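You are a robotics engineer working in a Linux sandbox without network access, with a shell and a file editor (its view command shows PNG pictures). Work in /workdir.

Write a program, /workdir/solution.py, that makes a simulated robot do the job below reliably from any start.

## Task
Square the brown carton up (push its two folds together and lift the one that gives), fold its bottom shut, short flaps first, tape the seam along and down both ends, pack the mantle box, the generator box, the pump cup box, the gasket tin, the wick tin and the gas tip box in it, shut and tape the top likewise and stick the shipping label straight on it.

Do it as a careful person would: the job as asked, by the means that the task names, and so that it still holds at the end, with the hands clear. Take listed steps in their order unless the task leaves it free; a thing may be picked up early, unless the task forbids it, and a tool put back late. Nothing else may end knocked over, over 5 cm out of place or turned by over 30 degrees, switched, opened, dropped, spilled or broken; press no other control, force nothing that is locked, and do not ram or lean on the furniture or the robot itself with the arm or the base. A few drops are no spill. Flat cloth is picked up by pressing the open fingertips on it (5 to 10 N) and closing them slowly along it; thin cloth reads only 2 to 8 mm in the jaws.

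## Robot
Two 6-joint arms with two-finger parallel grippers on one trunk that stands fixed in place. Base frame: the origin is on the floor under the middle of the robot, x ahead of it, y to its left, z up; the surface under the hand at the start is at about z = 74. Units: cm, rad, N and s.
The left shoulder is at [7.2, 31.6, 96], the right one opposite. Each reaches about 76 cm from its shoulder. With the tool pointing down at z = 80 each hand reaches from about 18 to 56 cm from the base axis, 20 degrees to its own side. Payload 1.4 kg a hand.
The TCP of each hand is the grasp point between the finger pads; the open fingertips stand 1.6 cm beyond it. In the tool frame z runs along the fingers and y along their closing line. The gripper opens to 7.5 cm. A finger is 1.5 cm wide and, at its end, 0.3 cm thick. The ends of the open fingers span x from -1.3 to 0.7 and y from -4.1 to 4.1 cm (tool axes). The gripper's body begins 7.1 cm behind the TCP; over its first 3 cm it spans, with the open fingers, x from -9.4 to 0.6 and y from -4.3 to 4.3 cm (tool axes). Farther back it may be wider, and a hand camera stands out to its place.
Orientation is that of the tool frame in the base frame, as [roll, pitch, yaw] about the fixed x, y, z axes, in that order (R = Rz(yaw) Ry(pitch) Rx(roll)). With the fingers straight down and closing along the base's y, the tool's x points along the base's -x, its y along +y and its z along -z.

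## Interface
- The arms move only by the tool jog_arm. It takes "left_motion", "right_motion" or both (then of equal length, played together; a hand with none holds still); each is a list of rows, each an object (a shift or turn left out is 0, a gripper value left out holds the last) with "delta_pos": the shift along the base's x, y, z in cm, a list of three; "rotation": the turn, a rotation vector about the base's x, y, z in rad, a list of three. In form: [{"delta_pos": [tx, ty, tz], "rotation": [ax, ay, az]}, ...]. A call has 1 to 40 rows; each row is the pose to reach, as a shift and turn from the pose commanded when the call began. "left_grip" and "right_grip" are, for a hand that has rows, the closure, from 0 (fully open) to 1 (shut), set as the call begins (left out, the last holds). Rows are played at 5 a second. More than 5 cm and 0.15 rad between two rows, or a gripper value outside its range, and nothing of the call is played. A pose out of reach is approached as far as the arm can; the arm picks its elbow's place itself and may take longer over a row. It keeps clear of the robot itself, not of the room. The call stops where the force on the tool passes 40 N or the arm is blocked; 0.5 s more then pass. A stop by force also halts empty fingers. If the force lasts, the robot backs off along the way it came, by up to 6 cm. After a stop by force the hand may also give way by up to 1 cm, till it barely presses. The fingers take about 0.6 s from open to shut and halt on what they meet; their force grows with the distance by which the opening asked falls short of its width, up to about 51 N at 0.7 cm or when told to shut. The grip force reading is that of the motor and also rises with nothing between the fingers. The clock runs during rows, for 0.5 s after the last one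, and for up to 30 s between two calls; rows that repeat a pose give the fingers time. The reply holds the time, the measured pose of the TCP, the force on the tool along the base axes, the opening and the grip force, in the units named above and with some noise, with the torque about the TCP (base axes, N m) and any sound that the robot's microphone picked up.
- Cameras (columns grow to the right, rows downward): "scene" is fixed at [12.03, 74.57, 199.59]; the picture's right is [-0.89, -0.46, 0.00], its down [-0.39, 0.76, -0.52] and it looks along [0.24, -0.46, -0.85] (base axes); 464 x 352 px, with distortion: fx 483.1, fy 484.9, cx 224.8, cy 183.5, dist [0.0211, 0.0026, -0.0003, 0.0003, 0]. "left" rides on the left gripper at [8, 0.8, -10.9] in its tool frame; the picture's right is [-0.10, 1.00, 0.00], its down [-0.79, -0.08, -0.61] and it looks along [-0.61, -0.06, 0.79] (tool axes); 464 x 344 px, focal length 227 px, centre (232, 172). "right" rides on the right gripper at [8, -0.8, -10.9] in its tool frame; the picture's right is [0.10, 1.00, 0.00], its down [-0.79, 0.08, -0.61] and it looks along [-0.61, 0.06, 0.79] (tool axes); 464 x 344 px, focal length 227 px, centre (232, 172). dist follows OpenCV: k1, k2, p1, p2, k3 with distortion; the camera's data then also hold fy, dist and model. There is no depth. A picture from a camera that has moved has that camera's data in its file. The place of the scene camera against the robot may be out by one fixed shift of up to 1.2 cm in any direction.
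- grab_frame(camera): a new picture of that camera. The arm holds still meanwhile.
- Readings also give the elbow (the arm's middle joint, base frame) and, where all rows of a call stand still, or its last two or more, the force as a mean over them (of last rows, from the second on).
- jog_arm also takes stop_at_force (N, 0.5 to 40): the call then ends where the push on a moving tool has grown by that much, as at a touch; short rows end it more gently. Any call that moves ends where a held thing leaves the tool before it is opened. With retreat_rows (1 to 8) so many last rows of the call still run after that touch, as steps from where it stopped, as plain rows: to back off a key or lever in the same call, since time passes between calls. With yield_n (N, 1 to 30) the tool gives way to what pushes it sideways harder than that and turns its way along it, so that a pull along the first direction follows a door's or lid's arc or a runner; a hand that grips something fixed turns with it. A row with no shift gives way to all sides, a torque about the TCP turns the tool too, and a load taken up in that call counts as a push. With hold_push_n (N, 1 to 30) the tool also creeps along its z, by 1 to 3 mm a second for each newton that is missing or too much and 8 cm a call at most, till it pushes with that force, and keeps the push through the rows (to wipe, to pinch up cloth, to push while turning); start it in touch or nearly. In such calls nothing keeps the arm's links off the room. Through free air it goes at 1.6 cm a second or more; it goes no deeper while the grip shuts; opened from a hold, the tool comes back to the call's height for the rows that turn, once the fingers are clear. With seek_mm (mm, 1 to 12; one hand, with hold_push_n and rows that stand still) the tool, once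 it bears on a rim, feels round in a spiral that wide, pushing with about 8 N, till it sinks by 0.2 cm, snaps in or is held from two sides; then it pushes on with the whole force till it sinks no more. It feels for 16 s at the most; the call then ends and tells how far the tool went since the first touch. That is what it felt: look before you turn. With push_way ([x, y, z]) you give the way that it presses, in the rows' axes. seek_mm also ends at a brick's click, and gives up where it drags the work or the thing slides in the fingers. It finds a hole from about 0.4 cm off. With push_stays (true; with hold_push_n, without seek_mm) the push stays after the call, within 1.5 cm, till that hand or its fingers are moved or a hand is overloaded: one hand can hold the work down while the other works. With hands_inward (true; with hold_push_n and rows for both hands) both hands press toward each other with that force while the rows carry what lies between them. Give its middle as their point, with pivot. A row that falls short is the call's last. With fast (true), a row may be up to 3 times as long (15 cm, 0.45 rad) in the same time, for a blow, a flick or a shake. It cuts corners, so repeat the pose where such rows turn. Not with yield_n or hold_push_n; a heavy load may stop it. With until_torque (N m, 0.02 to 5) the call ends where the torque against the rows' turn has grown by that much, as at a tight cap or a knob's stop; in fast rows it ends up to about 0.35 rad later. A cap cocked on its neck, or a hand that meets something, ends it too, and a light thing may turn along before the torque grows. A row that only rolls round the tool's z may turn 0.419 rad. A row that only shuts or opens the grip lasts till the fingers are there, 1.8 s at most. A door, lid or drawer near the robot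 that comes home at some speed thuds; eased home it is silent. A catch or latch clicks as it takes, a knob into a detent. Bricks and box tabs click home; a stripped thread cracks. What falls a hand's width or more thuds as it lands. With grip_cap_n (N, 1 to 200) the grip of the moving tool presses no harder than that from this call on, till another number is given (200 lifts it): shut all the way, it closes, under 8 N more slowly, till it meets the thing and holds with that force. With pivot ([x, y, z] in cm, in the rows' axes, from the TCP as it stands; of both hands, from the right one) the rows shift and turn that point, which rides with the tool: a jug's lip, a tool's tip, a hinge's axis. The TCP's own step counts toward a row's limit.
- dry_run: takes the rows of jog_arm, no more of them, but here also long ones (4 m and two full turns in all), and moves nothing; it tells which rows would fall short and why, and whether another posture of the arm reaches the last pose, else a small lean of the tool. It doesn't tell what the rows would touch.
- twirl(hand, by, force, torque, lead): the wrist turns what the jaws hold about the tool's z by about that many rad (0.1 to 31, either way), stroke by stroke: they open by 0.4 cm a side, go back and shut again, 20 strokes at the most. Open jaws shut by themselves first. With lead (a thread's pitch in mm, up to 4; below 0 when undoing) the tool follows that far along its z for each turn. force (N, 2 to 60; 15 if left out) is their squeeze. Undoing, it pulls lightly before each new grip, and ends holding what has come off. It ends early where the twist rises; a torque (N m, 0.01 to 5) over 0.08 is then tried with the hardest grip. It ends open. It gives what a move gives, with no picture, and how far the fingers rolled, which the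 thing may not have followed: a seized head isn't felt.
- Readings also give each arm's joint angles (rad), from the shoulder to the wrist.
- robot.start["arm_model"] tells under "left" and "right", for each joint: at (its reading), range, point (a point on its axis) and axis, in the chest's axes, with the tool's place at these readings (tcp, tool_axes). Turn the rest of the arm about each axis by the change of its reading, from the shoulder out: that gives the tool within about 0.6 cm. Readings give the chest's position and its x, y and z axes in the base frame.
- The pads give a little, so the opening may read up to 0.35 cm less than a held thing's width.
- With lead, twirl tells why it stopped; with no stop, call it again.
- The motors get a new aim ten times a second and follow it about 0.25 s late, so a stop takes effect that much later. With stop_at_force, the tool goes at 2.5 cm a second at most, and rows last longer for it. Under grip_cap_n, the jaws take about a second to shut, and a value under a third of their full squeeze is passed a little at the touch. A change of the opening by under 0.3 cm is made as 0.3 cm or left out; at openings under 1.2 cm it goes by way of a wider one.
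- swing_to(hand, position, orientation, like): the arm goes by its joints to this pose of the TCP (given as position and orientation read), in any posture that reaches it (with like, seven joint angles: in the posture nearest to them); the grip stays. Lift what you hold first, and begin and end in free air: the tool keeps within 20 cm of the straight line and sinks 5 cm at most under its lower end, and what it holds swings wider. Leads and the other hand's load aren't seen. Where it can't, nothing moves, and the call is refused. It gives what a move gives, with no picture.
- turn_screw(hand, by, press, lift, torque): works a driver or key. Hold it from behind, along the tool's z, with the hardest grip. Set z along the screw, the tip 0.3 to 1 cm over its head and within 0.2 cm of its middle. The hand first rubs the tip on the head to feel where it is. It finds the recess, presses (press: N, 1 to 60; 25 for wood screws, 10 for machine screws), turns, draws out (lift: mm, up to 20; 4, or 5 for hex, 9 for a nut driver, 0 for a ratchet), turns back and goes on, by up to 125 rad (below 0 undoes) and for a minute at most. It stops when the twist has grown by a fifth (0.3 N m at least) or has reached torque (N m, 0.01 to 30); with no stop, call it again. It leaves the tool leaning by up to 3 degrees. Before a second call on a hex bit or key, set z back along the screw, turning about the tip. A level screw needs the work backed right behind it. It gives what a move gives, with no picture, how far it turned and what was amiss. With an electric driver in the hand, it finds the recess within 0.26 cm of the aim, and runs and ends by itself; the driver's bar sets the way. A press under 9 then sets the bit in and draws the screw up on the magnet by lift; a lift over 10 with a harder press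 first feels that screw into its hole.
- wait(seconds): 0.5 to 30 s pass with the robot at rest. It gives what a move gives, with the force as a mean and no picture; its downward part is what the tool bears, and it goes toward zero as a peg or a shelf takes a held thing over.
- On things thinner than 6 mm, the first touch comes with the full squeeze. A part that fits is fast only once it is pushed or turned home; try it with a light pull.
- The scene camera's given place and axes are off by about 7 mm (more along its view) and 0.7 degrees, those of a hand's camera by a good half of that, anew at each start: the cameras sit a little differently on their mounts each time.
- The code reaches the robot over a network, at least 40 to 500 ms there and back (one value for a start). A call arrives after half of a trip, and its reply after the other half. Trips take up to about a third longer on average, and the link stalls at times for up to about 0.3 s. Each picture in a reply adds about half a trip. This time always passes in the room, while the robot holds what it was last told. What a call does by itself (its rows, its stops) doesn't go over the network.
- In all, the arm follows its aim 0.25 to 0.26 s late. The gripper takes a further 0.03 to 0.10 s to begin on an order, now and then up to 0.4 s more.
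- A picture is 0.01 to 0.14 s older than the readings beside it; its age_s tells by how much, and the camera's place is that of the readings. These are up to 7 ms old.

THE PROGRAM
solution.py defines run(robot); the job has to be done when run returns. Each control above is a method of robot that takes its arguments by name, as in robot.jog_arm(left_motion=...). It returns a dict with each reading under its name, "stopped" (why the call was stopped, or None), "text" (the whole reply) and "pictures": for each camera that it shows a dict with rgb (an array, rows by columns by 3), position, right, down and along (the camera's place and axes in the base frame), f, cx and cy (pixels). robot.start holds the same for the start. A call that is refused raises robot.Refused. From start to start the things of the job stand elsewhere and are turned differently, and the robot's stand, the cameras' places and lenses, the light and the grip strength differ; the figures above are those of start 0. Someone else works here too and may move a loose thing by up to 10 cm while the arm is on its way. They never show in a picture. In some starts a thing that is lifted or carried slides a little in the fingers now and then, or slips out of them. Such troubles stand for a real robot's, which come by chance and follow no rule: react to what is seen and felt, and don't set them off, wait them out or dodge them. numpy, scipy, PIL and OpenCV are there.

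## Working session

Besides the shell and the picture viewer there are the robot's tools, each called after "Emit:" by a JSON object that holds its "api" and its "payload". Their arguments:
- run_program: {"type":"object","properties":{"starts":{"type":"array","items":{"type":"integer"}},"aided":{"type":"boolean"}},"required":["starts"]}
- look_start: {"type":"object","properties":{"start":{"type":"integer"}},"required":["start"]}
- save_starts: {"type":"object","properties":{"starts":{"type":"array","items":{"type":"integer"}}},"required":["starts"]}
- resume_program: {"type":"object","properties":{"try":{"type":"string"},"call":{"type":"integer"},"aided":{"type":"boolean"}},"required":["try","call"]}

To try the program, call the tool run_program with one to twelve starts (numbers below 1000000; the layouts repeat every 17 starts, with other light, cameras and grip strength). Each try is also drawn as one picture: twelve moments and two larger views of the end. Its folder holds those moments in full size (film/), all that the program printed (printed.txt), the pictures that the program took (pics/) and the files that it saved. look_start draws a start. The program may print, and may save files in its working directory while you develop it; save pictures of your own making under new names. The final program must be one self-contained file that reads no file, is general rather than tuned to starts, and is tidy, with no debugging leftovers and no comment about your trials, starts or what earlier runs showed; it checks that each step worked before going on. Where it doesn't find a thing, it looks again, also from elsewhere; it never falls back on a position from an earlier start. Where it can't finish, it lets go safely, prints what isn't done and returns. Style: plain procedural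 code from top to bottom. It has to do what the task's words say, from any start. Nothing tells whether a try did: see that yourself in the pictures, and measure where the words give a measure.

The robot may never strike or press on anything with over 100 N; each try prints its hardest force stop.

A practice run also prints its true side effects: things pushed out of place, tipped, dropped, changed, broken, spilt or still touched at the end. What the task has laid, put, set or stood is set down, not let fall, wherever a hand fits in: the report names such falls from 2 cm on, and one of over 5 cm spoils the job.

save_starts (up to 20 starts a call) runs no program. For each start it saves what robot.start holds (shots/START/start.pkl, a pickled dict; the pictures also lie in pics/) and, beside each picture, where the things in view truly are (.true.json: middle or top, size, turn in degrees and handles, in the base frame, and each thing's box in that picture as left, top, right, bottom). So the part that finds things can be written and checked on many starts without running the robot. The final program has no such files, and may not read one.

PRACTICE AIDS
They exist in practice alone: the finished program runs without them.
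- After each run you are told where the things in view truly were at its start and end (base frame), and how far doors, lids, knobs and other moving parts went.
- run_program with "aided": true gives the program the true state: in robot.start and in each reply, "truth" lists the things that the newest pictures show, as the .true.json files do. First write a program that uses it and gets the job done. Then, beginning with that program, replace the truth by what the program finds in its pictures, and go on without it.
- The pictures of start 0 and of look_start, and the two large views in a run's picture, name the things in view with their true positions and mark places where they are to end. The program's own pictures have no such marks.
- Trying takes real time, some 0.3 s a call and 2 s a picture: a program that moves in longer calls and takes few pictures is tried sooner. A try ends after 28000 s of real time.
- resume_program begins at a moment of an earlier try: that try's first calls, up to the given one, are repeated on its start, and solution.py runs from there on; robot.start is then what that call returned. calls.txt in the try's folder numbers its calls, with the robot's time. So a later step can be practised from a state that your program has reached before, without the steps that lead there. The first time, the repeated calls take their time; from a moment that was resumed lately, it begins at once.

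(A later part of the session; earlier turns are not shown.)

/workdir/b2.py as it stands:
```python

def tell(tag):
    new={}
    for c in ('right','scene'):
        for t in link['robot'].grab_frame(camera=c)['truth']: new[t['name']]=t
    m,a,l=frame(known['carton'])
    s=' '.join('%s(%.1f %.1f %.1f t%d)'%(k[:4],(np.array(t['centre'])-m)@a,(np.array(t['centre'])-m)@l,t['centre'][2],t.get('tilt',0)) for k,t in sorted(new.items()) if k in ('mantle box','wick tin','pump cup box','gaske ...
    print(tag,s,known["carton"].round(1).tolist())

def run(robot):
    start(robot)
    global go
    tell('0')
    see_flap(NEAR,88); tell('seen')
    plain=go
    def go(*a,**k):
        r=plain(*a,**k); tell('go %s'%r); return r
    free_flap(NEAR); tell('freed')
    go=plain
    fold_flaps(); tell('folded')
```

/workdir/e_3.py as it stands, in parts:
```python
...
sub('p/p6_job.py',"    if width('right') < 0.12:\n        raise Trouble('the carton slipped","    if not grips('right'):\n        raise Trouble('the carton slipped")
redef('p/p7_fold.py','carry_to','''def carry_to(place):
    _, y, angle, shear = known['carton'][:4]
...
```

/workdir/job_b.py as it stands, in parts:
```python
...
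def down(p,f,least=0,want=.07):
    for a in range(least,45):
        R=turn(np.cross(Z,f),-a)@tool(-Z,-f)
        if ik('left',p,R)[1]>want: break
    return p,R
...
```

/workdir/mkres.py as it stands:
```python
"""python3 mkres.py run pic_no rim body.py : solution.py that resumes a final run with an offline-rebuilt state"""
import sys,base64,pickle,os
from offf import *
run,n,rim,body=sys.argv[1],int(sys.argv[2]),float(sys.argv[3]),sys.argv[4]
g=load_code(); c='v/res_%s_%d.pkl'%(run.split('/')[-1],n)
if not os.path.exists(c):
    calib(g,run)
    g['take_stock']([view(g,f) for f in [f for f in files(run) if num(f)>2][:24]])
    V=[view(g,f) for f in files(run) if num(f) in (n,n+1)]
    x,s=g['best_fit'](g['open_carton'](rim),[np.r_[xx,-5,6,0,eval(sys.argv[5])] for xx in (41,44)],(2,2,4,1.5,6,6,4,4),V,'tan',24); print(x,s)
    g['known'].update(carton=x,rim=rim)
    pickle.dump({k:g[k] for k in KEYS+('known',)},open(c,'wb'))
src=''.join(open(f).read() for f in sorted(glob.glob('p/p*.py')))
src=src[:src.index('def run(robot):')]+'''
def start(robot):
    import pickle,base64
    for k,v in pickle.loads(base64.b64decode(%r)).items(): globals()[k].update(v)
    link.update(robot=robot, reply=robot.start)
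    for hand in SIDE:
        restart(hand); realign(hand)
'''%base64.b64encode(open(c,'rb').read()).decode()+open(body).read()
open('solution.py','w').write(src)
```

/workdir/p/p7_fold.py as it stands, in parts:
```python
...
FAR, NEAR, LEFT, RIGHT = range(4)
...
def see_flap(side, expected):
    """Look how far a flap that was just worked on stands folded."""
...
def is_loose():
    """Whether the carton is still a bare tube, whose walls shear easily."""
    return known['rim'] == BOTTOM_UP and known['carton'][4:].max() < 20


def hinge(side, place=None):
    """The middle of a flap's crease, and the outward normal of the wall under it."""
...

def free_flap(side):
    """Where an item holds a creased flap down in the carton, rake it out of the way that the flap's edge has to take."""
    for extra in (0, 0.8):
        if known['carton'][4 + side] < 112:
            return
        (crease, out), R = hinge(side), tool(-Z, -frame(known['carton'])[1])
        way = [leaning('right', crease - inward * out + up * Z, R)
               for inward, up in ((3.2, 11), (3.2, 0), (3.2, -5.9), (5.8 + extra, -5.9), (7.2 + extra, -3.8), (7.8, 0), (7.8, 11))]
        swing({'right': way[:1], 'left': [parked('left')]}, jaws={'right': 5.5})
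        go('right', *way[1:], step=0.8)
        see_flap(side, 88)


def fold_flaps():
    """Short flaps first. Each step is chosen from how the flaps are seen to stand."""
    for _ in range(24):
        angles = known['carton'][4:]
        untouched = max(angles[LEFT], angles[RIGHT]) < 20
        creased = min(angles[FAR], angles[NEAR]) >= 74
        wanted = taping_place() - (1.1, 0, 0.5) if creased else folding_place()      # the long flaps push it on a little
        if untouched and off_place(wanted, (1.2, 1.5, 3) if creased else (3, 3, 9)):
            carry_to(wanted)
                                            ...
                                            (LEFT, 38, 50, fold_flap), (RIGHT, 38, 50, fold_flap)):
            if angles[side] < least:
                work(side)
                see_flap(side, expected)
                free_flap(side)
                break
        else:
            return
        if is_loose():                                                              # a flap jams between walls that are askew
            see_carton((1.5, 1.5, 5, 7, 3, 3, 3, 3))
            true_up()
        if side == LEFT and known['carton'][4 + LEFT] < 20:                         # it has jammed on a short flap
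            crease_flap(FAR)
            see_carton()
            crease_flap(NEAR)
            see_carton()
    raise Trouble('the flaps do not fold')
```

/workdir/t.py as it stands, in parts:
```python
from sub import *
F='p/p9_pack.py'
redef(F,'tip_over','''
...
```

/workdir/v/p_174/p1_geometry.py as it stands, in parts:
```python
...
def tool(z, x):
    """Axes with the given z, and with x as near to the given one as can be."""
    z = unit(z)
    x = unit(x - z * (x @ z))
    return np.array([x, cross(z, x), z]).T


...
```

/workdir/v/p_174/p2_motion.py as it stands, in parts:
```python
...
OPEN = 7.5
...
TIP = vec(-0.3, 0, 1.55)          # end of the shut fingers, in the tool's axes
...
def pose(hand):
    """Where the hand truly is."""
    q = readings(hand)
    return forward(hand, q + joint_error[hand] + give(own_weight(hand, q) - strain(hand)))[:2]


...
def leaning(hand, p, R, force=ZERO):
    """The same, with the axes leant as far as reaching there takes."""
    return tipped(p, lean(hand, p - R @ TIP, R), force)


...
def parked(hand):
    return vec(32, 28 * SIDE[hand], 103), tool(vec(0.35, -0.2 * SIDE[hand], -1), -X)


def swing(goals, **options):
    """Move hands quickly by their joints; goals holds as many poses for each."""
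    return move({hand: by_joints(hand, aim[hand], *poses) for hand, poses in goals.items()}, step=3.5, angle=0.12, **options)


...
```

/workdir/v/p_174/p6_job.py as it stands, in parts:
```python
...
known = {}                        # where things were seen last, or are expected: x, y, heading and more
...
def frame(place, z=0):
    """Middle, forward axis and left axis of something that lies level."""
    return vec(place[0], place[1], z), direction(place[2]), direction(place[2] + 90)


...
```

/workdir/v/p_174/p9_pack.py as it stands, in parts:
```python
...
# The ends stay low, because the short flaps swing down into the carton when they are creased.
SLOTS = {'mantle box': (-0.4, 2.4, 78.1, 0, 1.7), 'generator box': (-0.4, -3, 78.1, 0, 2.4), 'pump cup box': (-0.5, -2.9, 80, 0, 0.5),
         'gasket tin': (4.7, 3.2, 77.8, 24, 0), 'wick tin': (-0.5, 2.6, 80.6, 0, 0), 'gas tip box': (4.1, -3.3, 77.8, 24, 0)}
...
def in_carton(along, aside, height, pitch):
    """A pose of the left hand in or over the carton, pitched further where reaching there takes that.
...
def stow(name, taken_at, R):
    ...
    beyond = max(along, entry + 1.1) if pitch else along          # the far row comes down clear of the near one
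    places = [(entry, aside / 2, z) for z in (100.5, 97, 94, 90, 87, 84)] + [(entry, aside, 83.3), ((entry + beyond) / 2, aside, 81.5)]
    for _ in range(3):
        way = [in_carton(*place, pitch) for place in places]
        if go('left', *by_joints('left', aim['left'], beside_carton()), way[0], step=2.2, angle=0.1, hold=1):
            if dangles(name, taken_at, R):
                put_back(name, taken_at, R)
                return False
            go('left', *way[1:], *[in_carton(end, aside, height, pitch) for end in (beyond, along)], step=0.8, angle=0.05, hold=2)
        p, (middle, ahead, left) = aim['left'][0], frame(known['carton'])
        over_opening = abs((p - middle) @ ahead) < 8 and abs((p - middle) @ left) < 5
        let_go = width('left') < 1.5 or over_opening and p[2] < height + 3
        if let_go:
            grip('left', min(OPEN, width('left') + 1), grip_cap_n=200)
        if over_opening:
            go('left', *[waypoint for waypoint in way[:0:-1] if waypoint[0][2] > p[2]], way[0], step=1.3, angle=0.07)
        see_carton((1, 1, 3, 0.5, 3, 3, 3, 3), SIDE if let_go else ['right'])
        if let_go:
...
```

Emit:
{"api": "resume_program", "payload": {"try": "175_start402", "call": 329, "aided": true}}

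```text
start 402: the program ran to its end; ended at 1012 s after 80 calls; force stops 0; side effects: none; picture: runs/179_start402/film.png
truly, at the start (base frame, cm): brown carton middle [39.3, 12.0, 74.2], turned -90.0 degrees; mantle box middle [55.1, 34.8, 76.7], turned -161.0 degrees; brown carton inside top [34.9, 12.0, 81.8], turned -90.0 degrees; generator box middle [46.9, 54.6, 76.4], turned -161.0 degrees; pump cup box middle [45.3, 31.0, 76.6], turned -157.0 degrees; gasket tin middle [51.8, 44.7, 76.4], turned -161.0 degrees; wick tin middle [41.5, 40.8, 76.8], turned -157.0 degrees; gas tip box middle [36.6, 50.7, 76.5], turned -156.0 degrees; shipping label middle [47.4, -41.4, 82.7], turned -89.0 degrees; brown carton back bottom flap middle [30.3, -3.0, 75.1], turned to 0.0 degrees (shut 90.0, open 0.0); brown carton front bottom flap middle [30.4, 12.0, 74.2], turned to 0.0 degrees (shut 90.0, open 0.0); brown carton left bottom flap middle [30.9, 15.5, 74.8], turned to 0.0 degrees (shut 90.0, open 0.0); brown carton back wall middle [39.2, -3.0, 75.1], turned to 178.0 degrees (shut 90.0, open 0.0); brown carton left wall middle [39.4, 15.5, 74.8], turned to 2.0 degrees (shut 90.0, open 0.0); brown carton back top flap middle [48.1, -3.1, 75.1], turned to 0.0 degrees (shut 90.0, open 0.0); brown carton front top flap middle [48.2, 11.9, 74.2], turned to 0.0 degrees (shut 90.0, open 0.0)
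truly, at the end (base frame, cm): brown carton middle [40.6, 2.5, 79.2], turned 12.0 degrees; shipping label middle [47.4, -41.4, 82.7], turned -89.0 degrees; brown carton front top flap middle [41.2, -0.3, 86.8], turned to 49.0 degrees (shut 90.0, open 0.0); brown carton back top flap middle [43.2, -9.7, 86.8], turned to 48.6 degrees (shut 90.0, open 0.0); brown carton left top flap middle [33.8, -6.8, 81.1], turned to 138.5 degrees (shut 90.0, open 0.0); brown carton left wall middle [31.3, -7.4, 79.2], turned to 90.1 degrees (shut 90.0, open 0.0); brown carton back wall middle [43.8, -12.5, 79.2], turned to 89.9 degrees (shut 90.0, open 0.0); red tape gun middle [46.8, -26.1, 78.1], turned 2.0 degrees; brown carton right top flap middle [52.2, -2.8, 80.2], turned to 164.6 degrees (shut 90.0, open 0.0); packing tool board middle [47.7, -32.9, 74.6], turned -89.0 degrees; label feeder middle [50.0, -41.4, 78.9], turned -89.0 degrees
truly, parts that move: brown carton back bottom flap turns from 90 (shut) to 0 (open) degrees: 0 at the start, 0 to 0 on the way, 0 at the end; brown carton front bottom flap turns from 90 (shut) to 0 (open) degrees: 0 at the start, 0 to 90 on the way, 90 at the end; brown carton left bottom flap turns from 90 (shut) to 0 (open) degrees: 0 at the start, 0 to 89.7 on the way, 89.7 at the end; brown carton back wall turns from 90 (shut) to 0 (open) degrees: 178 at the start, 89.9 to 178 on the way, 89.9 at the end; brown carton left wall turns from 90 (shut) to 0 (open) degrees: 2 at the start, 2 to 90.1 on the way, 90.1 at the end; brown carton back top flap turns from 90 (shut) to 0 (open) degrees: 0 at the start, 0 to 93.7 on the way, 48.6 at the end; brown carton front top flap turns from 90 (shut) to 0 (open) degrees: 0 at the start, 0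 to 94 on the way, 49 at the end; brown carton left top flap turns from 90 (shut) to 0 (open) degrees: 142.7 at the start, 136.8 to 143.5 on the way, 138.5 at the end
0 brow(0.2 7.6 79.2 t90) brow(-8.5 -0.3 80.9 t0) mant(0.4 2.2 76.0 t2) wick(-4.7 3.4 76.8 t88) [41.7, -4.6, 6.7, 1.6, 63.5, 137.3, 2.5, -0.1]
seen brow(0.2 7.6 79.2 t90) brow(-8.7 -0.0 80.9 t0) gask(6.3 2.5 75.9 t0) mant(0.3 2.1 76.0 t2) wick(-4.7 3.5 76.8 t88) [41.9, -4.6, 8.7, 1.1, 63.9, 138.0, 3.1, -0.8]
go True brow(-0.2 7.5 79.2 t90) brow(-9.1 -0.1 80.8 t0) gask(6.0 2.6 75.9 t0) mant(-0.1 2.1 75.9 t1) pump(-0.9 -2.8 78.3 t4) wick(-5.2 3.4 76.8 t89) [41.9, -4.6, 8.7, 1.1, 63.9, 138.0, 3.1, -0.8]
go True brow(0.5 7.7 79.2 t90) brow(-8.6 0.2 80.8 t0) gask(6.6 2.7 75.9 t0) mant(0.4 2.3 75.9 t1) pump(-0.4 -2.6 78.3 t4) wick(-4.6 3.7 76.8 t89) [41.7, -4.9, 9.3, 0.6, 64.3, 138.0, 3.8, -1.4]
freed brow(0.5 7.8 79.2 t90) brow(-8.7 0.3 80.8 t0) gask(6.5 2.8 75.9 t0) mant(0.4 2.4 75.9 t1) wick(-4.6 3.8 76.8 t89) [41.7, -5.0, 9.4, 0.6, 64.5, 138.0, 3.7, -1.9]
folded brow(0.1 7.6 79.2 t90) brow(-8.5 -0.1 81.1 t0) [42.1, -5.0, 11.7, -1.6, 147.8, 134.4, 48.1, 48.2]
```

```bash
cd /workdir && python3 - <<'E'
s=open('p/p7_fold.py').read()
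a=s.index('def free_flap'); b=s.index('def fold_flaps')
s=s[:a]+'''def free_flap(side):
    """Where an item holds a creased flap down in the carton, rake it out of the way that the flap's edge has to take."""
    for extra in (0, 0.8):
        if known['carton'][4 + side] < 112:
            return
        (crease, out), R = hinge(side), tool(-Z, -frame(known['carton'])[1])
        strokes = ((3.3, 11, 0), (3.3, -2, 0), (3, -6.2, 6), (4.5, -6.2, 3), (6.5 + extra, -6, 0), (7.4 + extra, -3.8, 0), (7.8, 11, 0))
        way = [leaning('right', crease - inward * out + up * Z, R, press * (0.6 * out - Z)) for inward, up, press in strokes]
        swing({'right': way[:1], 'left': [parked('left')]}, jaws={'right': 5.5})
        for w in way[1:]:
            go('right', w, step=0.6)
        see_flap(side, 88)


'''+s[b:]
open('p/p7_fold.py','w').write(s)
s=open('b2.py').read()
s=s.replace("tell('go %s'%r); return r","p,R=pose('right'); c,o=hinge(NEAR); t=p+R@TIP-c; tell('go %.1f %.1f z%s'%(-t@o,t[2],R[:,2].round(2))); return r").replace(',known["carton"].round(1).tolist())',',known["carton"][4:6].round().tolist())')
open('b2.py','w').write(s)
E
python3 mkres.py runs/175_start402 376 84.3 b2.py "(66,136,0,0)"
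```

```text
(no output)
```

Emit:
{"api": "resume_program", "payload": {"try": "175_start402", "call": 329, "aided": true}}

```text
start 402: the program ran to its end; ended at 1040 s after 121 calls; force stops 0; side effects: none; picture: runs/180_start402/film.png
truly, at the start (base frame, cm): brown carton middle [39.3, 12.0, 74.2], turned -90.0 degrees; mantle box middle [55.1, 34.8, 76.7], turned -161.0 degrees; brown carton inside top [34.9, 12.0, 81.8], turned -90.0 degrees; generator box middle [46.9, 54.6, 76.4], turned -161.0 degrees; pump cup box middle [45.3, 31.0, 76.6], turned -157.0 degrees; gasket tin middle [51.8, 44.7, 76.4], turned -161.0 degrees; wick tin middle [41.5, 40.8, 76.8], turned -157.0 degrees; gas tip box middle [36.6, 50.7, 76.5], turned -156.0 degrees; shipping label middle [47.4, -41.4, 82.7], turned -89.0 degrees; brown carton back bottom flap middle [30.3, -3.0, 75.1], turned to 0.0 degrees (shut 90.0, open 0.0); brown carton front bottom flap middle [30.4, 12.0, 74.2], turned to 0.0 degrees (shut 90.0, open 0.0); brown carton left bottom flap middle [30.9, 15.5, 74.8], turned to 0.0 degrees (shut 90.0, open 0.0); brown carton back wall middle [39.2, -3.0, 75.1], turned to 178.0 degrees (shut 90.0, open 0.0); brown carton left wall middle [39.4, 15.5, 74.8], turned to 2.0 degrees (shut 90.0, open 0.0); brown carton back top flap middle [48.1, -3.1, 75.1], turned to 0.0 degrees (shut 90.0, open 0.0); brown carton front top flap middle [48.2, 11.9, 74.2], turned to 0.0 degrees (shut 90.0, open 0.0)
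truly, at the end (base frame, cm): brown carton middle [41.2, 2.1, 79.3], turned 11.0 degrees; shipping label middle [47.4, -41.4, 82.7], turned -89.0 degrees; brown carton front top flap middle [41.8, -0.6, 86.9], turned to 46.8 degrees (shut 90.0, open 0.0); brown carton back top flap middle [43.7, -10.2, 86.9], turned to 46.9 degrees (shut 90.0, open 0.0); brown carton left top flap middle [35.5, -6.9, 84.1], turned to 87.8 degrees (shut 90.0, open 0.0); brown carton right top flap middle [50.0, -3.9, 84.1], turned to 86.8 degrees (shut 90.0, open 0.0); brown carton back wall middle [44.3, -12.9, 79.2], turned to 89.9 degrees (shut 90.0, open 0.0); brown carton left wall middle [31.8, -7.6, 79.3], turned to 90.1 degrees (shut 90.0, open 0.0); red tape gun middle [46.8, -26.1, 78.1], turned 2.0 degrees; packing tool board middle [47.7, -32.9, 74.6], turned -89.0 degrees; label feeder middle [50.0, -41.4, 78.9], turned -89.0 degrees
truly, parts that move: brown carton back bottom flap turns from 90 (shut) to 0 (open) degrees: 0 at the start, 0 to 90 on the way, 90 at the end; brown carton front bottom flap turns from 90 (shut) to 0 (open) degrees: 0 at the start, 0 to 90 on the way, 90 at the end; brown carton left bottom flap turns from 90 (shut) to 0 (open) degrees: 0 at the start, 0 to 89.7 on the way, 89.7 at the end; brown carton back wall turns from 90 (shut) to 0 (open) degrees: 178 at the start, 89.9 to 178 on the way, 89.9 at the end; brown carton left wall turns from 90 (shut) to 0 (open) degrees: 2 at the start, 2 to 90.1 on the way, 90.1 at the end; brown carton back top flap turns from 90 (shut) to 0 (open) degrees: 0 at the start, -0.1 to 90.3 on the way, 46.9 at the end; brown carton front top flap turns from 90 (shut) to 0 (open) degrees: 0 at the start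, 0 to 90.3 on the way, 46.8 at the end; brown carton left top flap turns from 90 (shut) to 0 (open) degrees: 142.7 at the start, 86.8 to 147.1 on the way, 87.8 at the end
.3 7.6 79.2 t90) brow(-8.7 -0.0 80.9 t0) gask(6.4 2.5 75.9 t0) mant(0.3 2.1 76.0 t2) wick(-4.7 3.5 76.8 t88) [64.0, 138.0]
go 3.2 -2.0 z[ 0. -0. -1.] brow(0.3 7.6 79.2 t90) brow(-8.7 -0.0 80.9 t0) gask(6.4 2.5 75.9 t0) mant(0.3 2.1 76.0 t2) pump(-0.5 -2.8 78.3 t4) wick(-4.7 3.5 76.8 t88) [64.0, 138.0]
go 1.1 -6.6 z[-0.05 -0.05 -1.  ] brow(-4.2 7.8 79.2 t90) brow(-13.2 -0.0 80.7 t0) gask(2.1 3.0 75.9 t0) mant(-4.0 2.3 75.8 t0) pump(-4.7 -2.5 78.4 t2) wick(-9.1 4.4 76.8 t90) [64.0, 138.0]
go 2.3 -6.6 z[-0.07 -0.05 -1.  ] brow(-3.7 7.7 79.2 t90) brow(-12.4 -0.1 81.0 t0) gask(2.8 2.9 75.9 t0) mant(-3.4 2.3 76.3 t8) pump(-3.6 -2.5 78.3 t3) wick(-8.4 4.5 76.9 t82) [64.0, 138.0]
go 5.9 -6.0 z[-0.02 -0.01 -1.  ] brow(-1.0 8.4 79.2 t90) brow(-9.6 0.7 81.2 t0) gask(5.9 3.4 75.9 t0) mant(-0.4 2.8 76.9 t18) pump(-0.8 -1.9 78.3 t3) wick(-5.7 5.2 77.1 t72) [64.0, 138.0]
go 7.1 -3.9 z[-0.01 -0.01 -1.  ] brow(-0.9 8.4 79.2 t90) brow(-9.5 0.7 81.2 t0) gask(6.1 3.4 75.9 t0) mant(-0.2 2.1 77.0 t21) pump(-0.7 -2.4 78.3 t3) wick(-5.6 4.0 77.1 t70) [64.0, 138.0]
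go 7.8 10.8 z[ 0.05  0.04 -1.  ] brow(-0.9 8.3 79.2 t90) brow(-9.4 0.6 81.2 t0) gask(6.2 3.4 75.9 t0) mant(-0.2 1.2 77.0 t21) pump(-0.7 -3.4 78.3 t3) wick(-5.6 2.9 77.2 t69) [64.0, 138.0]
go 3.3 -1.8 z[-0.    0.01 -1.  ] brow(0.3 7.9 79.2 t90) brow(-8.6 0.5 81.2 t0) gask(7.2 2.7 75.9 t0) mant(0.7 0.7 77.0 t21) pump(0.1 -3.8 78.3 t3) wick(-4.6 2.7 77.2 t70) [65.0, 132.0]
go 2.3 -5.0 z[-0.05  0.06 -1.  ] brow(-2.5 8.1 79.2 t90) brow(-11.6 0.2 80.7 t0) gask(4.6 3.2 75.9 t0) mant(-2.2 0.9 76.5 t11) pump(-2.2 -3.7 78.3 t3) wick(-7.5 3.4 76.8 t90) [65.0, 132.0]
go 2.3 -4.9 z[-0.09  0.04 -1.  ] brow(-2.5 8.1 79.2 t90) brow(-11.5 0.3 80.8 t0) gask(4.6 3.2 75.9 t0) mant(-2.2 0.9 76.4 t10) pump(-2.2 -3.7 78.3 t3) wick(-7.4 3.3 76.8 t90) [65.0, 132.0]
go 6.2 -4.8 z[-0.05  0.02 -1.  ] brow(-1.6 7.9 79.2 t90) brow(-9.4 0.1 82.1 t0) gask(6.2 3.0 75.9 t0) mant(0.2 0.7 77.8 t43) pump(-1.3 -3.9 78.3 t3) wick(-4.6 2.5 76.7 t79) [65.0, 132.0]
go 7.7 -3.2 z[-0.01  0.01 -1.  ] brow(-1.6 7.9 79.2 t90) brow(-8.8 0.0 84.1 t0) gask(6.2 3.0 75.9 t0) mant(0.2 0.6 77.8 t43) pump(-1.0 -3.9 78.3 t3) [65.0, 132.0]
go 7.7 10.8 z[ 0.02  0.02 -1.  ] brow(-1.4 7.7 79.2 t90) brow(-8.7 -0.1 84.1 t0) gask(6.7 2.8 75.9 t0) mant(0.3 0.7 77.8 t43) pump(-0.8 -4.2 78.3 t3) [65.0, 132.0]
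freed brow(0.2 7.8 79.2 t90) brow(-6.9 -0.1 84.1 t0) gask(8.4 3.0 75.9 t0) mant(2.1 0.9 77.8 t43) [65.0, 78.0]
folded brow(0.1 7.7 79.3 t90) brow(-7.2 -0.1 84.1 t0) [83.0, 79.0]
```

```bash
cd /workdir && python3 - <<'E'
s=open('p/p7_fold.py').read()
s=s.replace("((3.3, 11, 0), (3.3, -2, 0), (3, -6.2, 6), (4.5, -6.2, 3), (6.5 + extra, -6, 0), (7.4 + extra, -3.8, 0), (7.8, 11, 0))",
"((3.5, 11, 0), (3.5, -2, 0), (3.8, -5.8, 5), (6.3 + extra, -5.5, 3), (7.4 + extra, -3.8, 0), (7.8, 11, 0))")
s=s.replace("press * (0.6 * out - Z)","-press * Z")
open('p/p7_fold.py','w').write(s)
E
python3 mkres.py runs/175_start402 376 84.3 b2.py "(66,136,0,0)"
```

```text
(no output)
```

Emit:
{"api": "resume_program", "payload": {"try": "175_start402", "call": 329, "aided": true}}

```text
start 402: the program ran to its end; ended at 992 s after 90 calls; force stops 0; side effects: none; picture: runs/181_start402/film.png
truly, at the start (base frame, cm): brown carton middle [39.3, 12.0, 74.2], turned -90.0 degrees; mantle box middle [55.1, 34.8, 76.7], turned -161.0 degrees; brown carton inside top [34.9, 12.0, 81.8], turned -90.0 degrees; generator box middle [46.9, 54.6, 76.4], turned -161.0 degrees; pump cup box middle [45.3, 31.0, 76.6], turned -157.0 degrees; gasket tin middle [51.8, 44.7, 76.4], turned -161.0 degrees; wick tin middle [41.5, 40.8, 76.8], turned -157.0 degrees; gas tip box middle [36.6, 50.7, 76.5], turned -156.0 degrees; shipping label middle [47.4, -41.4, 82.7], turned -89.0 degrees; brown carton back bottom flap middle [30.3, -3.0, 75.1], turned to 0.0 degrees (shut 90.0, open 0.0); brown carton front bottom flap middle [30.4, 12.0, 74.2], turned to 0.0 degrees (shut 90.0, open 0.0); brown carton left bottom flap middle [30.9, 15.5, 74.8], turned to 0.0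 degrees (shut 90.0, open 0.0); brown carton back wall middle [39.2, -3.0, 75.1], turned to 178.0 degrees (shut 90.0, open 0.0); brown carton left wall middle [39.4, 15.5, 74.8], turned to 2.0 degrees (shut 90.0, open 0.0); brown carton back top flap middle [48.1, -3.1, 75.1], turned to 0.0 degrees (shut 90.0, open 0.0); brown carton front top flap middle [48.2, 11.9, 74.2], turned to 0.0 degrees (shut 90.0, open 0.0)
truly, at the end (base frame, cm): brown carton middle [42.1, 1.8, 79.3], turned 11.0 degrees; shipping label middle [47.4, -41.4, 82.7], turned -89.0 degrees; brown carton front top flap middle [42.6, -0.9, 87.0], turned to 45.7 degrees (shut 90.0, open 0.0); brown carton back top flap middle [44.6, -10.6, 86.9], turned to 46.9 degrees (shut 90.0, open 0.0); brown carton left top flap middle [35.3, -7.4, 81.2], turned to 135.7 degrees (shut 90.0, open 0.0); brown carton left wall middle [32.6, -8.0, 79.3], turned to 90.0 degrees (shut 90.0, open 0.0); brown carton right top flap middle [50.8, -4.3, 84.2], turned to 86.7 degrees (shut 90.0, open 0.0); brown carton back wall middle [45.1, -13.3, 79.2], turned to 89.9 degrees (shut 90.0, open 0.0); red tape gun middle [46.8, -26.1, 78.1], turned 2.0 degrees; packing tool board middle [47.7, -32.9, 74.6], turned -89.0 degrees; label feeder middle [50.0, -41.4, 78.9], turned -89.0 degrees
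truly, parts that move: brown carton back bottom flap turns from 90 (shut) to 0 (open) degrees: 0 at the start, 0 to 90 on the way, 90 at the end; brown carton front bottom flap turns from 90 (shut) to 0 (open) degrees: 0 at the start, 0 to 90 on the way, 89.9 at the end; brown carton left bottom flap turns from 90 (shut) to 0 (open) degrees: 0 at the start, 0 to 89.7 on the way, 89.7 at the end; brown carton back wall turns from 90 (shut) to 0 (open) degrees: 178 at the start, 89.9 to 178 on the way, 89.9 at the end; brown carton left wall turns from 90 (shut) to 0 (open) degrees: 2 at the start, 2 to 90.1 on the way, 90 at the end; brown carton back top flap turns from 90 (shut) to 0 (open) degrees: 0 at the start, -0.1 to 90.3 on the way, 46.9 at the end; brown carton front top flap turns from 90 (shut) to 0 (open) degrees: 0 at the start, 0 to 90.3 on the way, 45.7 at the end; brown carton left top flap turns from 90 (shut) to 0 (open) degrees: 142.7 at the start, 134.8 to 148.1 on the way, 135.7 at the end
0 brow(0.2 7.6 79.2 t90) brow(-8.5 -0.3 80.9 t0) mant(0.4 2.2 76.0 t2) wick(-4.7 3.4 76.8 t88) [63.0, 137.0]
seen brow(0.3 7.6 79.2 t90) brow(-8.7 -0.0 80.9 t0) gask(6.4 2.5 75.9 t0) mant(0.3 2.1 76.0 t2) wick(-4.7 3.5 76.8 t88) [64.0, 138.0]
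go 3.2 -2.0 z[-0.01 -0.   -1.  ] brow(0.3 7.6 79.2 t90) brow(-8.7 -0.0 80.9 t0) gask(6.4 2.5 75.9 t0) mant(0.3 2.1 76.0 t2) pump(-0.5 -2.8 78.3 t4) wick(-4.7 3.5 76.8 t88) [64.0, 138.0]
go 4.7 -4.8 z[ 0.03  0.03 -1.  ] brow(-0.2 7.6 79.2 t90) brow(-9.2 -0.0 80.8 t0) gask(6.0 2.6 75.9 t0) mant(-0.2 2.1 75.8 t0) pump(-0.9 -2.7 78.3 t4) wick(-5.2 3.5 76.8 t90) [64.0, 138.0]
go 4.7 -4.9 z[-0.06  0.01 -1.  ] brow(-0.2 7.6 79.2 t90) brow(-9.2 -0.0 80.8 t0) gask(6.0 2.6 75.9 t0) mant(-0.2 2.1 75.9 t0) pump(-0.9 -2.7 78.3 t4) wick(-5.2 3.5 76.8 t90) [64.0, 138.0]
go 7.0 -3.7 z[-0.01 -0.   -1.  ] brow(0.1 7.5 79.2 t90) brow(-9.0 -0.1 80.8 t0) gask(6.2 2.5 75.9 t0) mant(0.1 2.1 75.9 t1) pump(-0.7 -2.8 78.3 t4) wick(-5.0 3.5 76.8 t89) [64.0, 138.0]
go 7.8 11.0 z[ 0.05  0.04 -1.  ] brow(0.1 7.5 79.2 t90) brow(-9.0 -0.1 80.8 t0) gask(6.2 2.5 75.9 t0) mant(0.1 2.1 75.9 t1) pump(-0.7 -2.8 78.3 t4) wick(-4.9 3.4 76.8 t89) [64.0, 138.0]
go 3.3 -2.0 z[-0.  0. -1.] brow(0.3 7.8 79.2 t90) brow(-8.9 0.3 80.8 t0) gask(6.3 2.7 75.9 t0) mant(0.3 2.3 75.9 t1) pump(-0.7 -2.5 78.3 t4) wick(-4.8 3.8 76.8 t89) [65.0, 138.0]
go 4.6 -6.6 z[ 0.03  0.   -1.  ] brow(-0.4 7.9 79.2 t90) brow(-9.7 0.3 80.7 t0) gask(5.7 2.9 75.9 t0) mant(-0.4 2.4 75.8 t0) pump(-1.4 -2.4 78.5 t0) wick(-5.4 5.7 76.8 t90) [65.0, 138.0]
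go 6.9 -6.3 z[-0.   -0.02 -1.  ] brow(-0.3 7.9 79.2 t90) brow(-9.3 0.3 80.9 t0) gask(5.8 2.9 75.9 t0) mant(-0.2 2.4 76.0 t2) pump(0.3 -2.5 78.2 t3) wick(-5.3 5.7 76.8 t88) [65.0, 138.0]
go 7.6 -4.4 z[-0.02 -0.02 -1.  ] brow(-0.3 7.9 79.2 t90) brow(-9.3 0.3 80.9 t0) gask(5.8 2.9 75.9 t0) mant(-0.2 2.4 76.0 t3) pump(0.3 -2.5 78.2 t3) wick(-5.3 5.6 76.8 t87) [65.0, 138.0]
go 7.9 10.7 z[ 0.05  0.04 -1.  ] brow(-0.3 7.9 79.2 t90) brow(-9.2 0.3 80.9 t0) gask(5.8 2.9 75.9 t0) mant(-0.2 2.4 76.0 t3) pump(0.4 -2.5 78.2 t3) wick(-5.3 5.6 76.8 t87) [65.0, 138.0]
freed brow(0.5 8.1 79.2 t90) brow(-8.7 0.9 80.9 t0) gask(6.4 2.9 75.9 t0) mant(0.3 2.6 76.0 t3) wick(-4.6 6.0 76.8 t87) [65.0, 138.0]
folded brow(0.1 7.8 79.3 t90) brow(-8.3 0.1 81.2 t0) [83.0, 132.0]
```

```bash
cd /workdir && cat an48.py | head -40; python3 an48.py 2>&1 | tail -50 | cut -c1-200
```

```text
from offf import *
import sys
g=load_code()
def ev(place,side,angle,V,rim):
    corners,faces=g['open_carton'](rim)(np.where(np.arange(8)==4+side,angle,place)); face=faces[4+side]
    spots=g['spots_along'](corners,list(zip(face[1:],face[2:]+face[:1])),48)
    return g['support'](corners[None],faces,spots,V,'tan',2)[0]
res={}
for run in sys.argv[2:]:
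    calib(g,run); fs=files(run)[24:]
    P=[np.array(json.load(open(f))['position']) for f in fs]; L=['left' in f.split('/')[-1] for f in fs]
    close=[i for i in range(len(fs)) if L[i] and P[i][0]<19.5 and abs(P[i][1])<12 and P[i][2]<106]
    bottom=[i for i in close if P[i][2]>99]; top=[i for i in close if P[i][2]<=99]
    items=[i for i in range(bottom[-1]+1,top[0]) if L[i] and P[i][1]>8 and P[i][2]<106 and (i+1==len(fs) or L[i+1])]
    pairs=[i for i in range(items[-1]+1,top[0]) if L[i] and not L[i+1]]
    after=[j for i,j in zip(pairs,pairs[1:]) if 14<=num(fs[j])-num(fs[i])<=20][:2]
    out=[]
    for side,j in zip((1,0),after):
        V=[view(g,fs[j]),view(g,fs[j+1])]
        x,s=g['best_fit'](g['open_carton'](84.3),[np.r_[xx,yy,aa,0,66 if side else 88,88,0,0] for xx,yy,aa in ((41,-5,6),(45,-3,8),(41,-1,14))],(2,2,4,1.5,3,3,3,3),V,'tan',20)
        E=np.array([ev(x,side,a,V,84.3) for a in range(60,157,3)]); A=np.arange(60,157,3); res[run[-3:],side]=(x,E,fs[j],fs[j+1])
        lv,dp=(A>=75)&(A<=99),A>=111
        out.append('%s %d s%.2f level %d %.2f deep %d %.2f'%('FN'[side],num(fs[j]),s,A[lv][E[lv].argmax()],E[lv].max(),A[dp][E[dp].argmax()],E[dp].max()))
    print(run[-3:],' | '.join(out),flush=True)
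pickle.dump(res,open(sys.argv[1],'wb'))
Traceback (most recent call last):
  File "/workdir/an48.py", line 25, in <module>
    pickle.dump(res,open(sys.argv[1],'wb'))
                         ~~~~~~~~^^^
IndexError: list index out of range
```

```bash
cd /workdir && grep -l -i "mant" runs/1[2-5]*/printed.txt | tail -40 | tr '\n' ' '; f=$(grep -l -i "mant" runs/1[2-5]*/printed.txt | tail -1); grep -n -i "mant" $f | cut -c1-260 | tail -12
```

```text
runs/154_start107/printed.txt 1:Stopped: the mantle box keeps slipping from the fingers. Not done: packing, folding the top shut, taping the top, sticking the label on, putting the tape gun back.
```

```bash
cd /workdir && python3 - <<'E'
s=open('p/p7_fold.py').read()
a=s.index('def free_flap'); b=s.index('def fold_flaps')
s=s[:a]+'''def free_flap(side):
    """Where an item holds a creased flap down in the carton, rake it out of the way that the flap's edge has to take."""
    for opening, depth in ((5.5, 4.4), (6.8, 6.2), (OPEN, 6.2)):
        if known['carton'][4 + side] < 112:
            return
        (crease, out), R = hinge(side), tool(-Z, -frame(known['carton'])[1])
        strokes = ((3.3, 11, 0), (3.3, -2, 0), (3.2, -depth, depth), (7, -depth, 3), (7.8, -3.8, 0), (7.8, 11, 0))
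        way = [leaning('right', crease - inward * out + up * Z, R, -press * Z) for inward, up, press in strokes]
        swing({'right': way[:1], 'left': [parked('left')]}, jaws={'right': opening})
        for w in way[1:]:
            go('right', w, step=0.6)
        see_flap(side, 88)


'''+s[b:]
open('p/p7_fold.py','w').write(s)
s=open('b2.py').read()
s=s.replace("('mantle box','wick tin','pump cup box','gasket tin','brown carton','brown carton left top flap')","('mantle box','wick tin','brown carton left top flap')")
open('b2.py','w').write(s)
E
python3 mkres.py runs/175_start402 376 84.3 b2.py "(66,136,0,0)"
```

```text
(no output)
```

Emit:
{"api": "resume_program", "payload": {"try": "175_start402", "call": 329, "aided": true}}

```text
start 402: the program ran to its end; ended at 999 s after 109 calls; force stops 0; side effects: none; picture: runs/182_start402/film.png
truly, at the start (base frame, cm): brown carton middle [39.3, 12.0, 74.2], turned -90.0 degrees; mantle box middle [55.1, 34.8, 76.7], turned -161.0 degrees; brown carton inside top [34.9, 12.0, 81.8], turned -90.0 degrees; generator box middle [46.9, 54.6, 76.4], turned -161.0 degrees; pump cup box middle [45.3, 31.0, 76.6], turned -157.0 degrees; gasket tin middle [51.8, 44.7, 76.4], turned -161.0 degrees; wick tin middle [41.5, 40.8, 76.8], turned -157.0 degrees; gas tip box middle [36.6, 50.7, 76.5], turned -156.0 degrees; shipping label middle [47.4, -41.4, 82.7], turned -89.0 degrees; brown carton back bottom flap middle [30.3, -3.0, 75.1], turned to 0.0 degrees (shut 90.0, open 0.0); brown carton front bottom flap middle [30.4, 12.0, 74.2], turned to 0.0 degrees (shut 90.0, open 0.0); brown carton left bottom flap middle [30.9, 15.5, 74.8], turned to 0.0 degrees (shut 90.0, open 0.0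); brown carton back wall middle [39.2, -3.0, 75.1], turned to 178.0 degrees (shut 90.0, open 0.0); brown carton left wall middle [39.4, 15.5, 74.8], turned to 2.0 degrees (shut 90.0, open 0.0); brown carton back top flap middle [48.1, -3.1, 75.1], turned to 0.0 degrees (shut 90.0, open 0.0); brown carton front top flap middle [48.2, 11.9, 74.2], turned to 0.0 degrees (shut 90.0, open 0.0)
truly, at the end (base frame, cm): brown carton middle [41.7, 1.9, 79.3], turned 11.0 degrees; shipping label middle [47.4, -41.4, 82.7], turned -89.0 degrees; brown carton front top flap middle [42.2, -0.9, 86.9], turned to 47.1 degrees (shut 90.0, open 0.0); brown carton back top flap middle [44.0, -10.5, 86.9], turned to 46.8 degrees (shut 90.0, open 0.0); brown carton left top flap middle [34.8, -7.3, 81.2], turned to 136.1 degrees (shut 90.0, open 0.0); brown carton back wall middle [44.6, -13.2, 79.2], turned to 89.9 degrees (shut 90.0, open 0.0); brown carton left wall middle [32.2, -7.8, 79.3], turned to 90.1 degrees (shut 90.0, open 0.0); brown carton right top flap middle [50.4, -4.3, 84.1], turned to 86.9 degrees (shut 90.0, open 0.0); red tape gun middle [46.8, -26.1, 78.1], turned 2.0 degrees; packing tool board middle [47.7, -32.9, 74.6], turned -89.0 degrees; label feeder middle [50.0, -41.4, 78.9], turned -89.0 degrees
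truly, parts that move: brown carton back bottom flap turns from 90 (shut) to 0 (open) degrees: 0 at the start, 0 to 90 on the way, 90 at the end; brown carton front bottom flap turns from 90 (shut) to 0 (open) degrees: 0 at the start, 0 to 90 on the way, 89.9 at the end; brown carton left bottom flap turns from 90 (shut) to 0 (open) degrees: 0 at the start, 0 to 89.7 on the way, 89.7 at the end; brown carton back wall turns from 90 (shut) to 0 (open) degrees: 178 at the start, 89.9 to 178 on the way, 89.9 at the end; brown carton left wall turns from 90 (shut) to 0 (open) degrees: 2 at the start, 2 to 90.1 on the way, 90.1 at the end; brown carton back top flap turns from 90 (shut) to 0 (open) degrees: 0 at the start, 0 to 90.3 on the way, 46.8 at the end; brown carton front top flap turns from 90 (shut) to 0 (open) degrees: 0 at the start, -0.3 to 90.3 on the way, 47.1 at the end; brown carton left top flap turns from 90 (shut) to 0 (open) degrees: 142.7 at the start, 135.1 to 146.3 on the way, 136.1 at the end
0 brow(-8.5 -0.3 80.9 t0) mant(0.4 2.2 76.0 t2) wick(-4.7 3.4 76.8 t88) [63.0, 137.0]
seen brow(-8.7 -0.0 80.9 t0) mant(0.3 2.1 76.0 t2) wick(-4.7 3.5 76.8 t88) [64.0, 138.0]
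go 3.1 -2.0 z[-0.01 -0.   -1.  ] brow(-8.7 -0.0 80.9 t0) mant(0.3 2.1 76.0 t2) wick(-4.7 3.5 76.8 t87) [64.0, 138.0]
go 3.8 -4.8 z[ 0.03  0.   -1.  ] brow(-10.1 -0.1 80.8 t0) mant(-1.1 2.2 75.9 t0) wick(-6.1 3.4 76.8 t90) [64.0, 138.0]
go 5.9 -4.8 z[-0.03 -0.02 -1.  ] brow(-9.0 0.0 80.8 t0) mant(0.1 2.2 75.9 t1) wick(-5.0 3.5 76.8 t89) [64.0, 138.0]
go 7.3 -4.0 z[-0.02 -0.01 -1.  ] brow(-8.5 -0.0 80.8 t0) mant(0.5 2.1 75.9 t1) wick(-4.5 3.5 76.8 t89) [64.0, 138.0]
go 7.8 11.3 z[ 0.05  0.05 -1.  ] brow(-8.5 -0.0 80.9 t0) mant(0.5 2.1 75.9 t1) wick(-4.5 3.5 76.8 t89) [64.0, 138.0]
go 3.1 -1.9 z[-0. -0. -1.] brow(-8.7 0.1 80.9 t0) mant(0.3 2.3 75.9 t1) wick(-4.7 3.7 76.8 t89) [64.0, 138.0]
go 3.9 -5.2 z[ 0.01  0.07 -1.  ] brow(-10.1 0.1 80.7 t0) mant(-0.9 2.4 75.9 t1) wick(-6.0 4.4 76.8 t90) [64.0, 138.0]
go 5.2 -5.2 z[-0.08  0.04 -1.  ] brow(-8.9 -0.2 80.8 t0) mant(0.2 2.0 75.9 t1) wick(-4.9 3.9 76.8 t90) [64.0, 138.0]
go 7.6 -3.8 z[-0.01  0.   -1.  ] brow(-8.3 -0.6 80.9 t0) mant(0.7 1.6 75.9 t1) wick(-4.3 3.5 76.8 t89) [64.0, 138.0]
go 8.1 11.0 z[ 0.06  0.04 -1.  ] brow(-8.3 -0.6 80.9 t0) mant(0.7 1.6 75.9 t1) wick(-4.3 3.5 76.8 t89) [64.0, 138.0]
go 3.1 -1.9 z[-0.  0. -1.] brow(-8.6 -0.0 80.9 t0) mant(0.4 2.3 75.9 t1) wick(-4.6 4.1 76.8 t89) [65.0, 138.0]
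go 4.0 -5.1 z[ 0.01  0.07 -1.  ] brow(-10.0 -0.1 80.7 t0) mant(-0.9 2.2 75.9 t1) wick(-6.0 4.7 76.8 t90) [65.0, 138.0]
go 4.7 -5.1 z[-0.1   0.03 -1.  ] brow(-9.2 -0.2 80.8 t0) mant(-0.1 2.0 75.9 t1) wick(-5.2 4.4 76.8 t90) [65.0, 138.0]
go 7.5 -3.7 z[-0.01  0.   -1.  ] brow(-8.6 -0.2 81.2 t0) mant(0.6 1.4 77.0 t21) wick(-4.7 3.4 77.2 t70) [65.0, 138.0]
go 7.8 10.7 z[ 0.05  0.04 -1.  ] brow(-8.6 -0.2 81.2 t0) mant(0.7 0.5 77.0 t21) wick(-4.7 2.3 77.2 t70) [65.0, 138.0]
freed brow(-8.4 0.3 81.2 t0) mant(0.9 0.9 77.0 t21) wick(-4.4 2.8 77.2 t70) [66.0, 129.0]
folded brow(-8.4 -0.1 81.2 t0) [85.0, 132.0]
```

```bash
cd /workdir && python3 - <<'E'
s=open('p/p7_fold.py').read()
a=s.index('def free_flap'); b=s.index('def fold_flaps')
s=s[:a]+s[b:]
s=s.replace("                free_flap(side)\n","")
s=s.replace("""        else:
            return
        if is_loose():""","""        else:
            if max(angles[FAR], angles[NEAR]) > 112:
                print('A short flap is folded in, but not level: an item holds it down.')
            return
        if is_loose():""")
open('p/p7_fold.py','w').write(s)
s=open('p/p9_pack.py').read()
s=s.replace("'mantle box': (-0.4, 2.4, 78.1, 0, 1.7)","'mantle box': (-0.05, 2.4, 78.1, 0, 1.7)")
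s=s.replace("""            go('left', *way[1:], *[in_carton(end, aside, height, pitch) for end in (beyond, along)], step=0.8, angle=0.05, hold=2)
""","""            ends = [(beyond, aside, max(height, 80.5)), (beyond, aside, height), (along, aside, height)]
            go('left', *way[1:], *[in_carton(*place, pitch) for place in ends], step=0.8, angle=0.05, hold=2)
""")
open('p/p9_pack.py','w').write(s)
E
diff -r p v/p_174; python3 - <<'E'
import glob
for r in ('runs/175_start409','runs/175_start401'):
    L=[l.split() for l in open(r+'/calls.txt') if l[0].isdigit()]
    print(r,len(L)); print(''.join({'jog_arm':'.','grab_frame':'F','swing_to':'s'}.get(l[3],'?') for l in L))
E
ls runs/175_start409/pics | grep png | sort -n | tail -62 | sed 's/.png//; s/_left/l/; s/_right/r/' | tr '\n' ' '
```

```text
diff -r p/p7_fold.py v/p_174/p7_fold.py
35,36c35
<     most = 150 if expected > 80 and known['rim'] == UPRIGHT else min(expected + 32, 96)
<     known['carton'][4 + side] = max(np.arange(min(before, 66), most, 3), key=evidence)
---
>     known['carton'][4 + side] = max(np.arange(before, min(expected + 32, 96), 3), key=evidence)
227,228d225
<             if max(angles[FAR], angles[NEAR]) > 112:
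<                 print('A short flap is folded in, but not level: an item holds it down.')
diff -r p/p9_pack.py v/p_174/p9_pack.py
7c7
< SLOTS = {'mantle box': (-0.05, 2.4, 78.1, 0, 1.7), 'generator box': (-0.4, -3, 78.1, 0, 2.4), 'pump cup box': (-0.5, -2.9, 80, 0, 0.5),
---
> SLOTS = {'mantle box': (-0.4, 2.4, 78.1, 0, 1.7), 'generator box': (-0.4, -3, 78.1, 0, 2.4), 'pump cup box': (-0.5, -2.9, 80, 0, 0.5),
254,255c254
<             ends = [(beyond, aside, max(height, 80.5)), (beyond, aside, height), (along, aside, height)]
<             go('left', *way[1:], *[in_carton(*place, pitch) for place in ends], step=0.8, angle=0.05, hold=2)
---
>             go('left', *way[1:], *[in_carton(end, aside, height, pitch) for end in (beyond, along)], step=0.8, angle=0.05, hold=2)
runs/175_start409 507
.FF.FF.FF.FF.FF.FF.FF.FF.FF.FF.FF.FF.FF.....................FF.......FF.....FF.....FF..............FF..............FF.......FF.....FF.....FF.F.F...F........F...................FF.F.......FF........FF.F.....F.F.F.....F....FF.F.....F....FF.F.........FF.F.........FF.F.........FF.F.........FF.......FF.....FF.....FF..............FF..............FF.......FF.....FF.....FF.F.F.....F........F...........FF.F.F.F.F.............F.F.F.F.FF.F.F...F........F....................FF.F.F.F.......F................FF......
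runs/175_start401 465
.FF.FF.FF.FF.FF.FF.FF.FF.FF.FF.FF.FF.FF......FF..........FF......FF.....................FF.......FF.....FF.....FF..............FF..............FF.......FF.....FF.....FF.F.F...F........F....................FF.F.......FF........FF.F.....F....FF.F.....F....FF.F.........FF.F.........FF.F.........FF.F.........FF.......FF.....FF.....FF..............FF..............FF.......FF.....FF.....FF.F.F.....F........F....................FF.F.F.F.......F................FF......
265l 266r 269l 275l 281l 282r 284l 295l 296r 298l 309l 310r 312l 323l 324r 326l 337l 338r 346l 347r 354l 355r 361l 362r 378l 379r 395l 396r 404l 405r 412l 413r 419l 420r 422r 424r 430r 440r 452l 453r 455r 458r 460r 462r 476r 478r 480r 482r 484l 485r 488r 490r 494r 503r 525l 526r 528l 531r 533r 541r 559l 560r 
```

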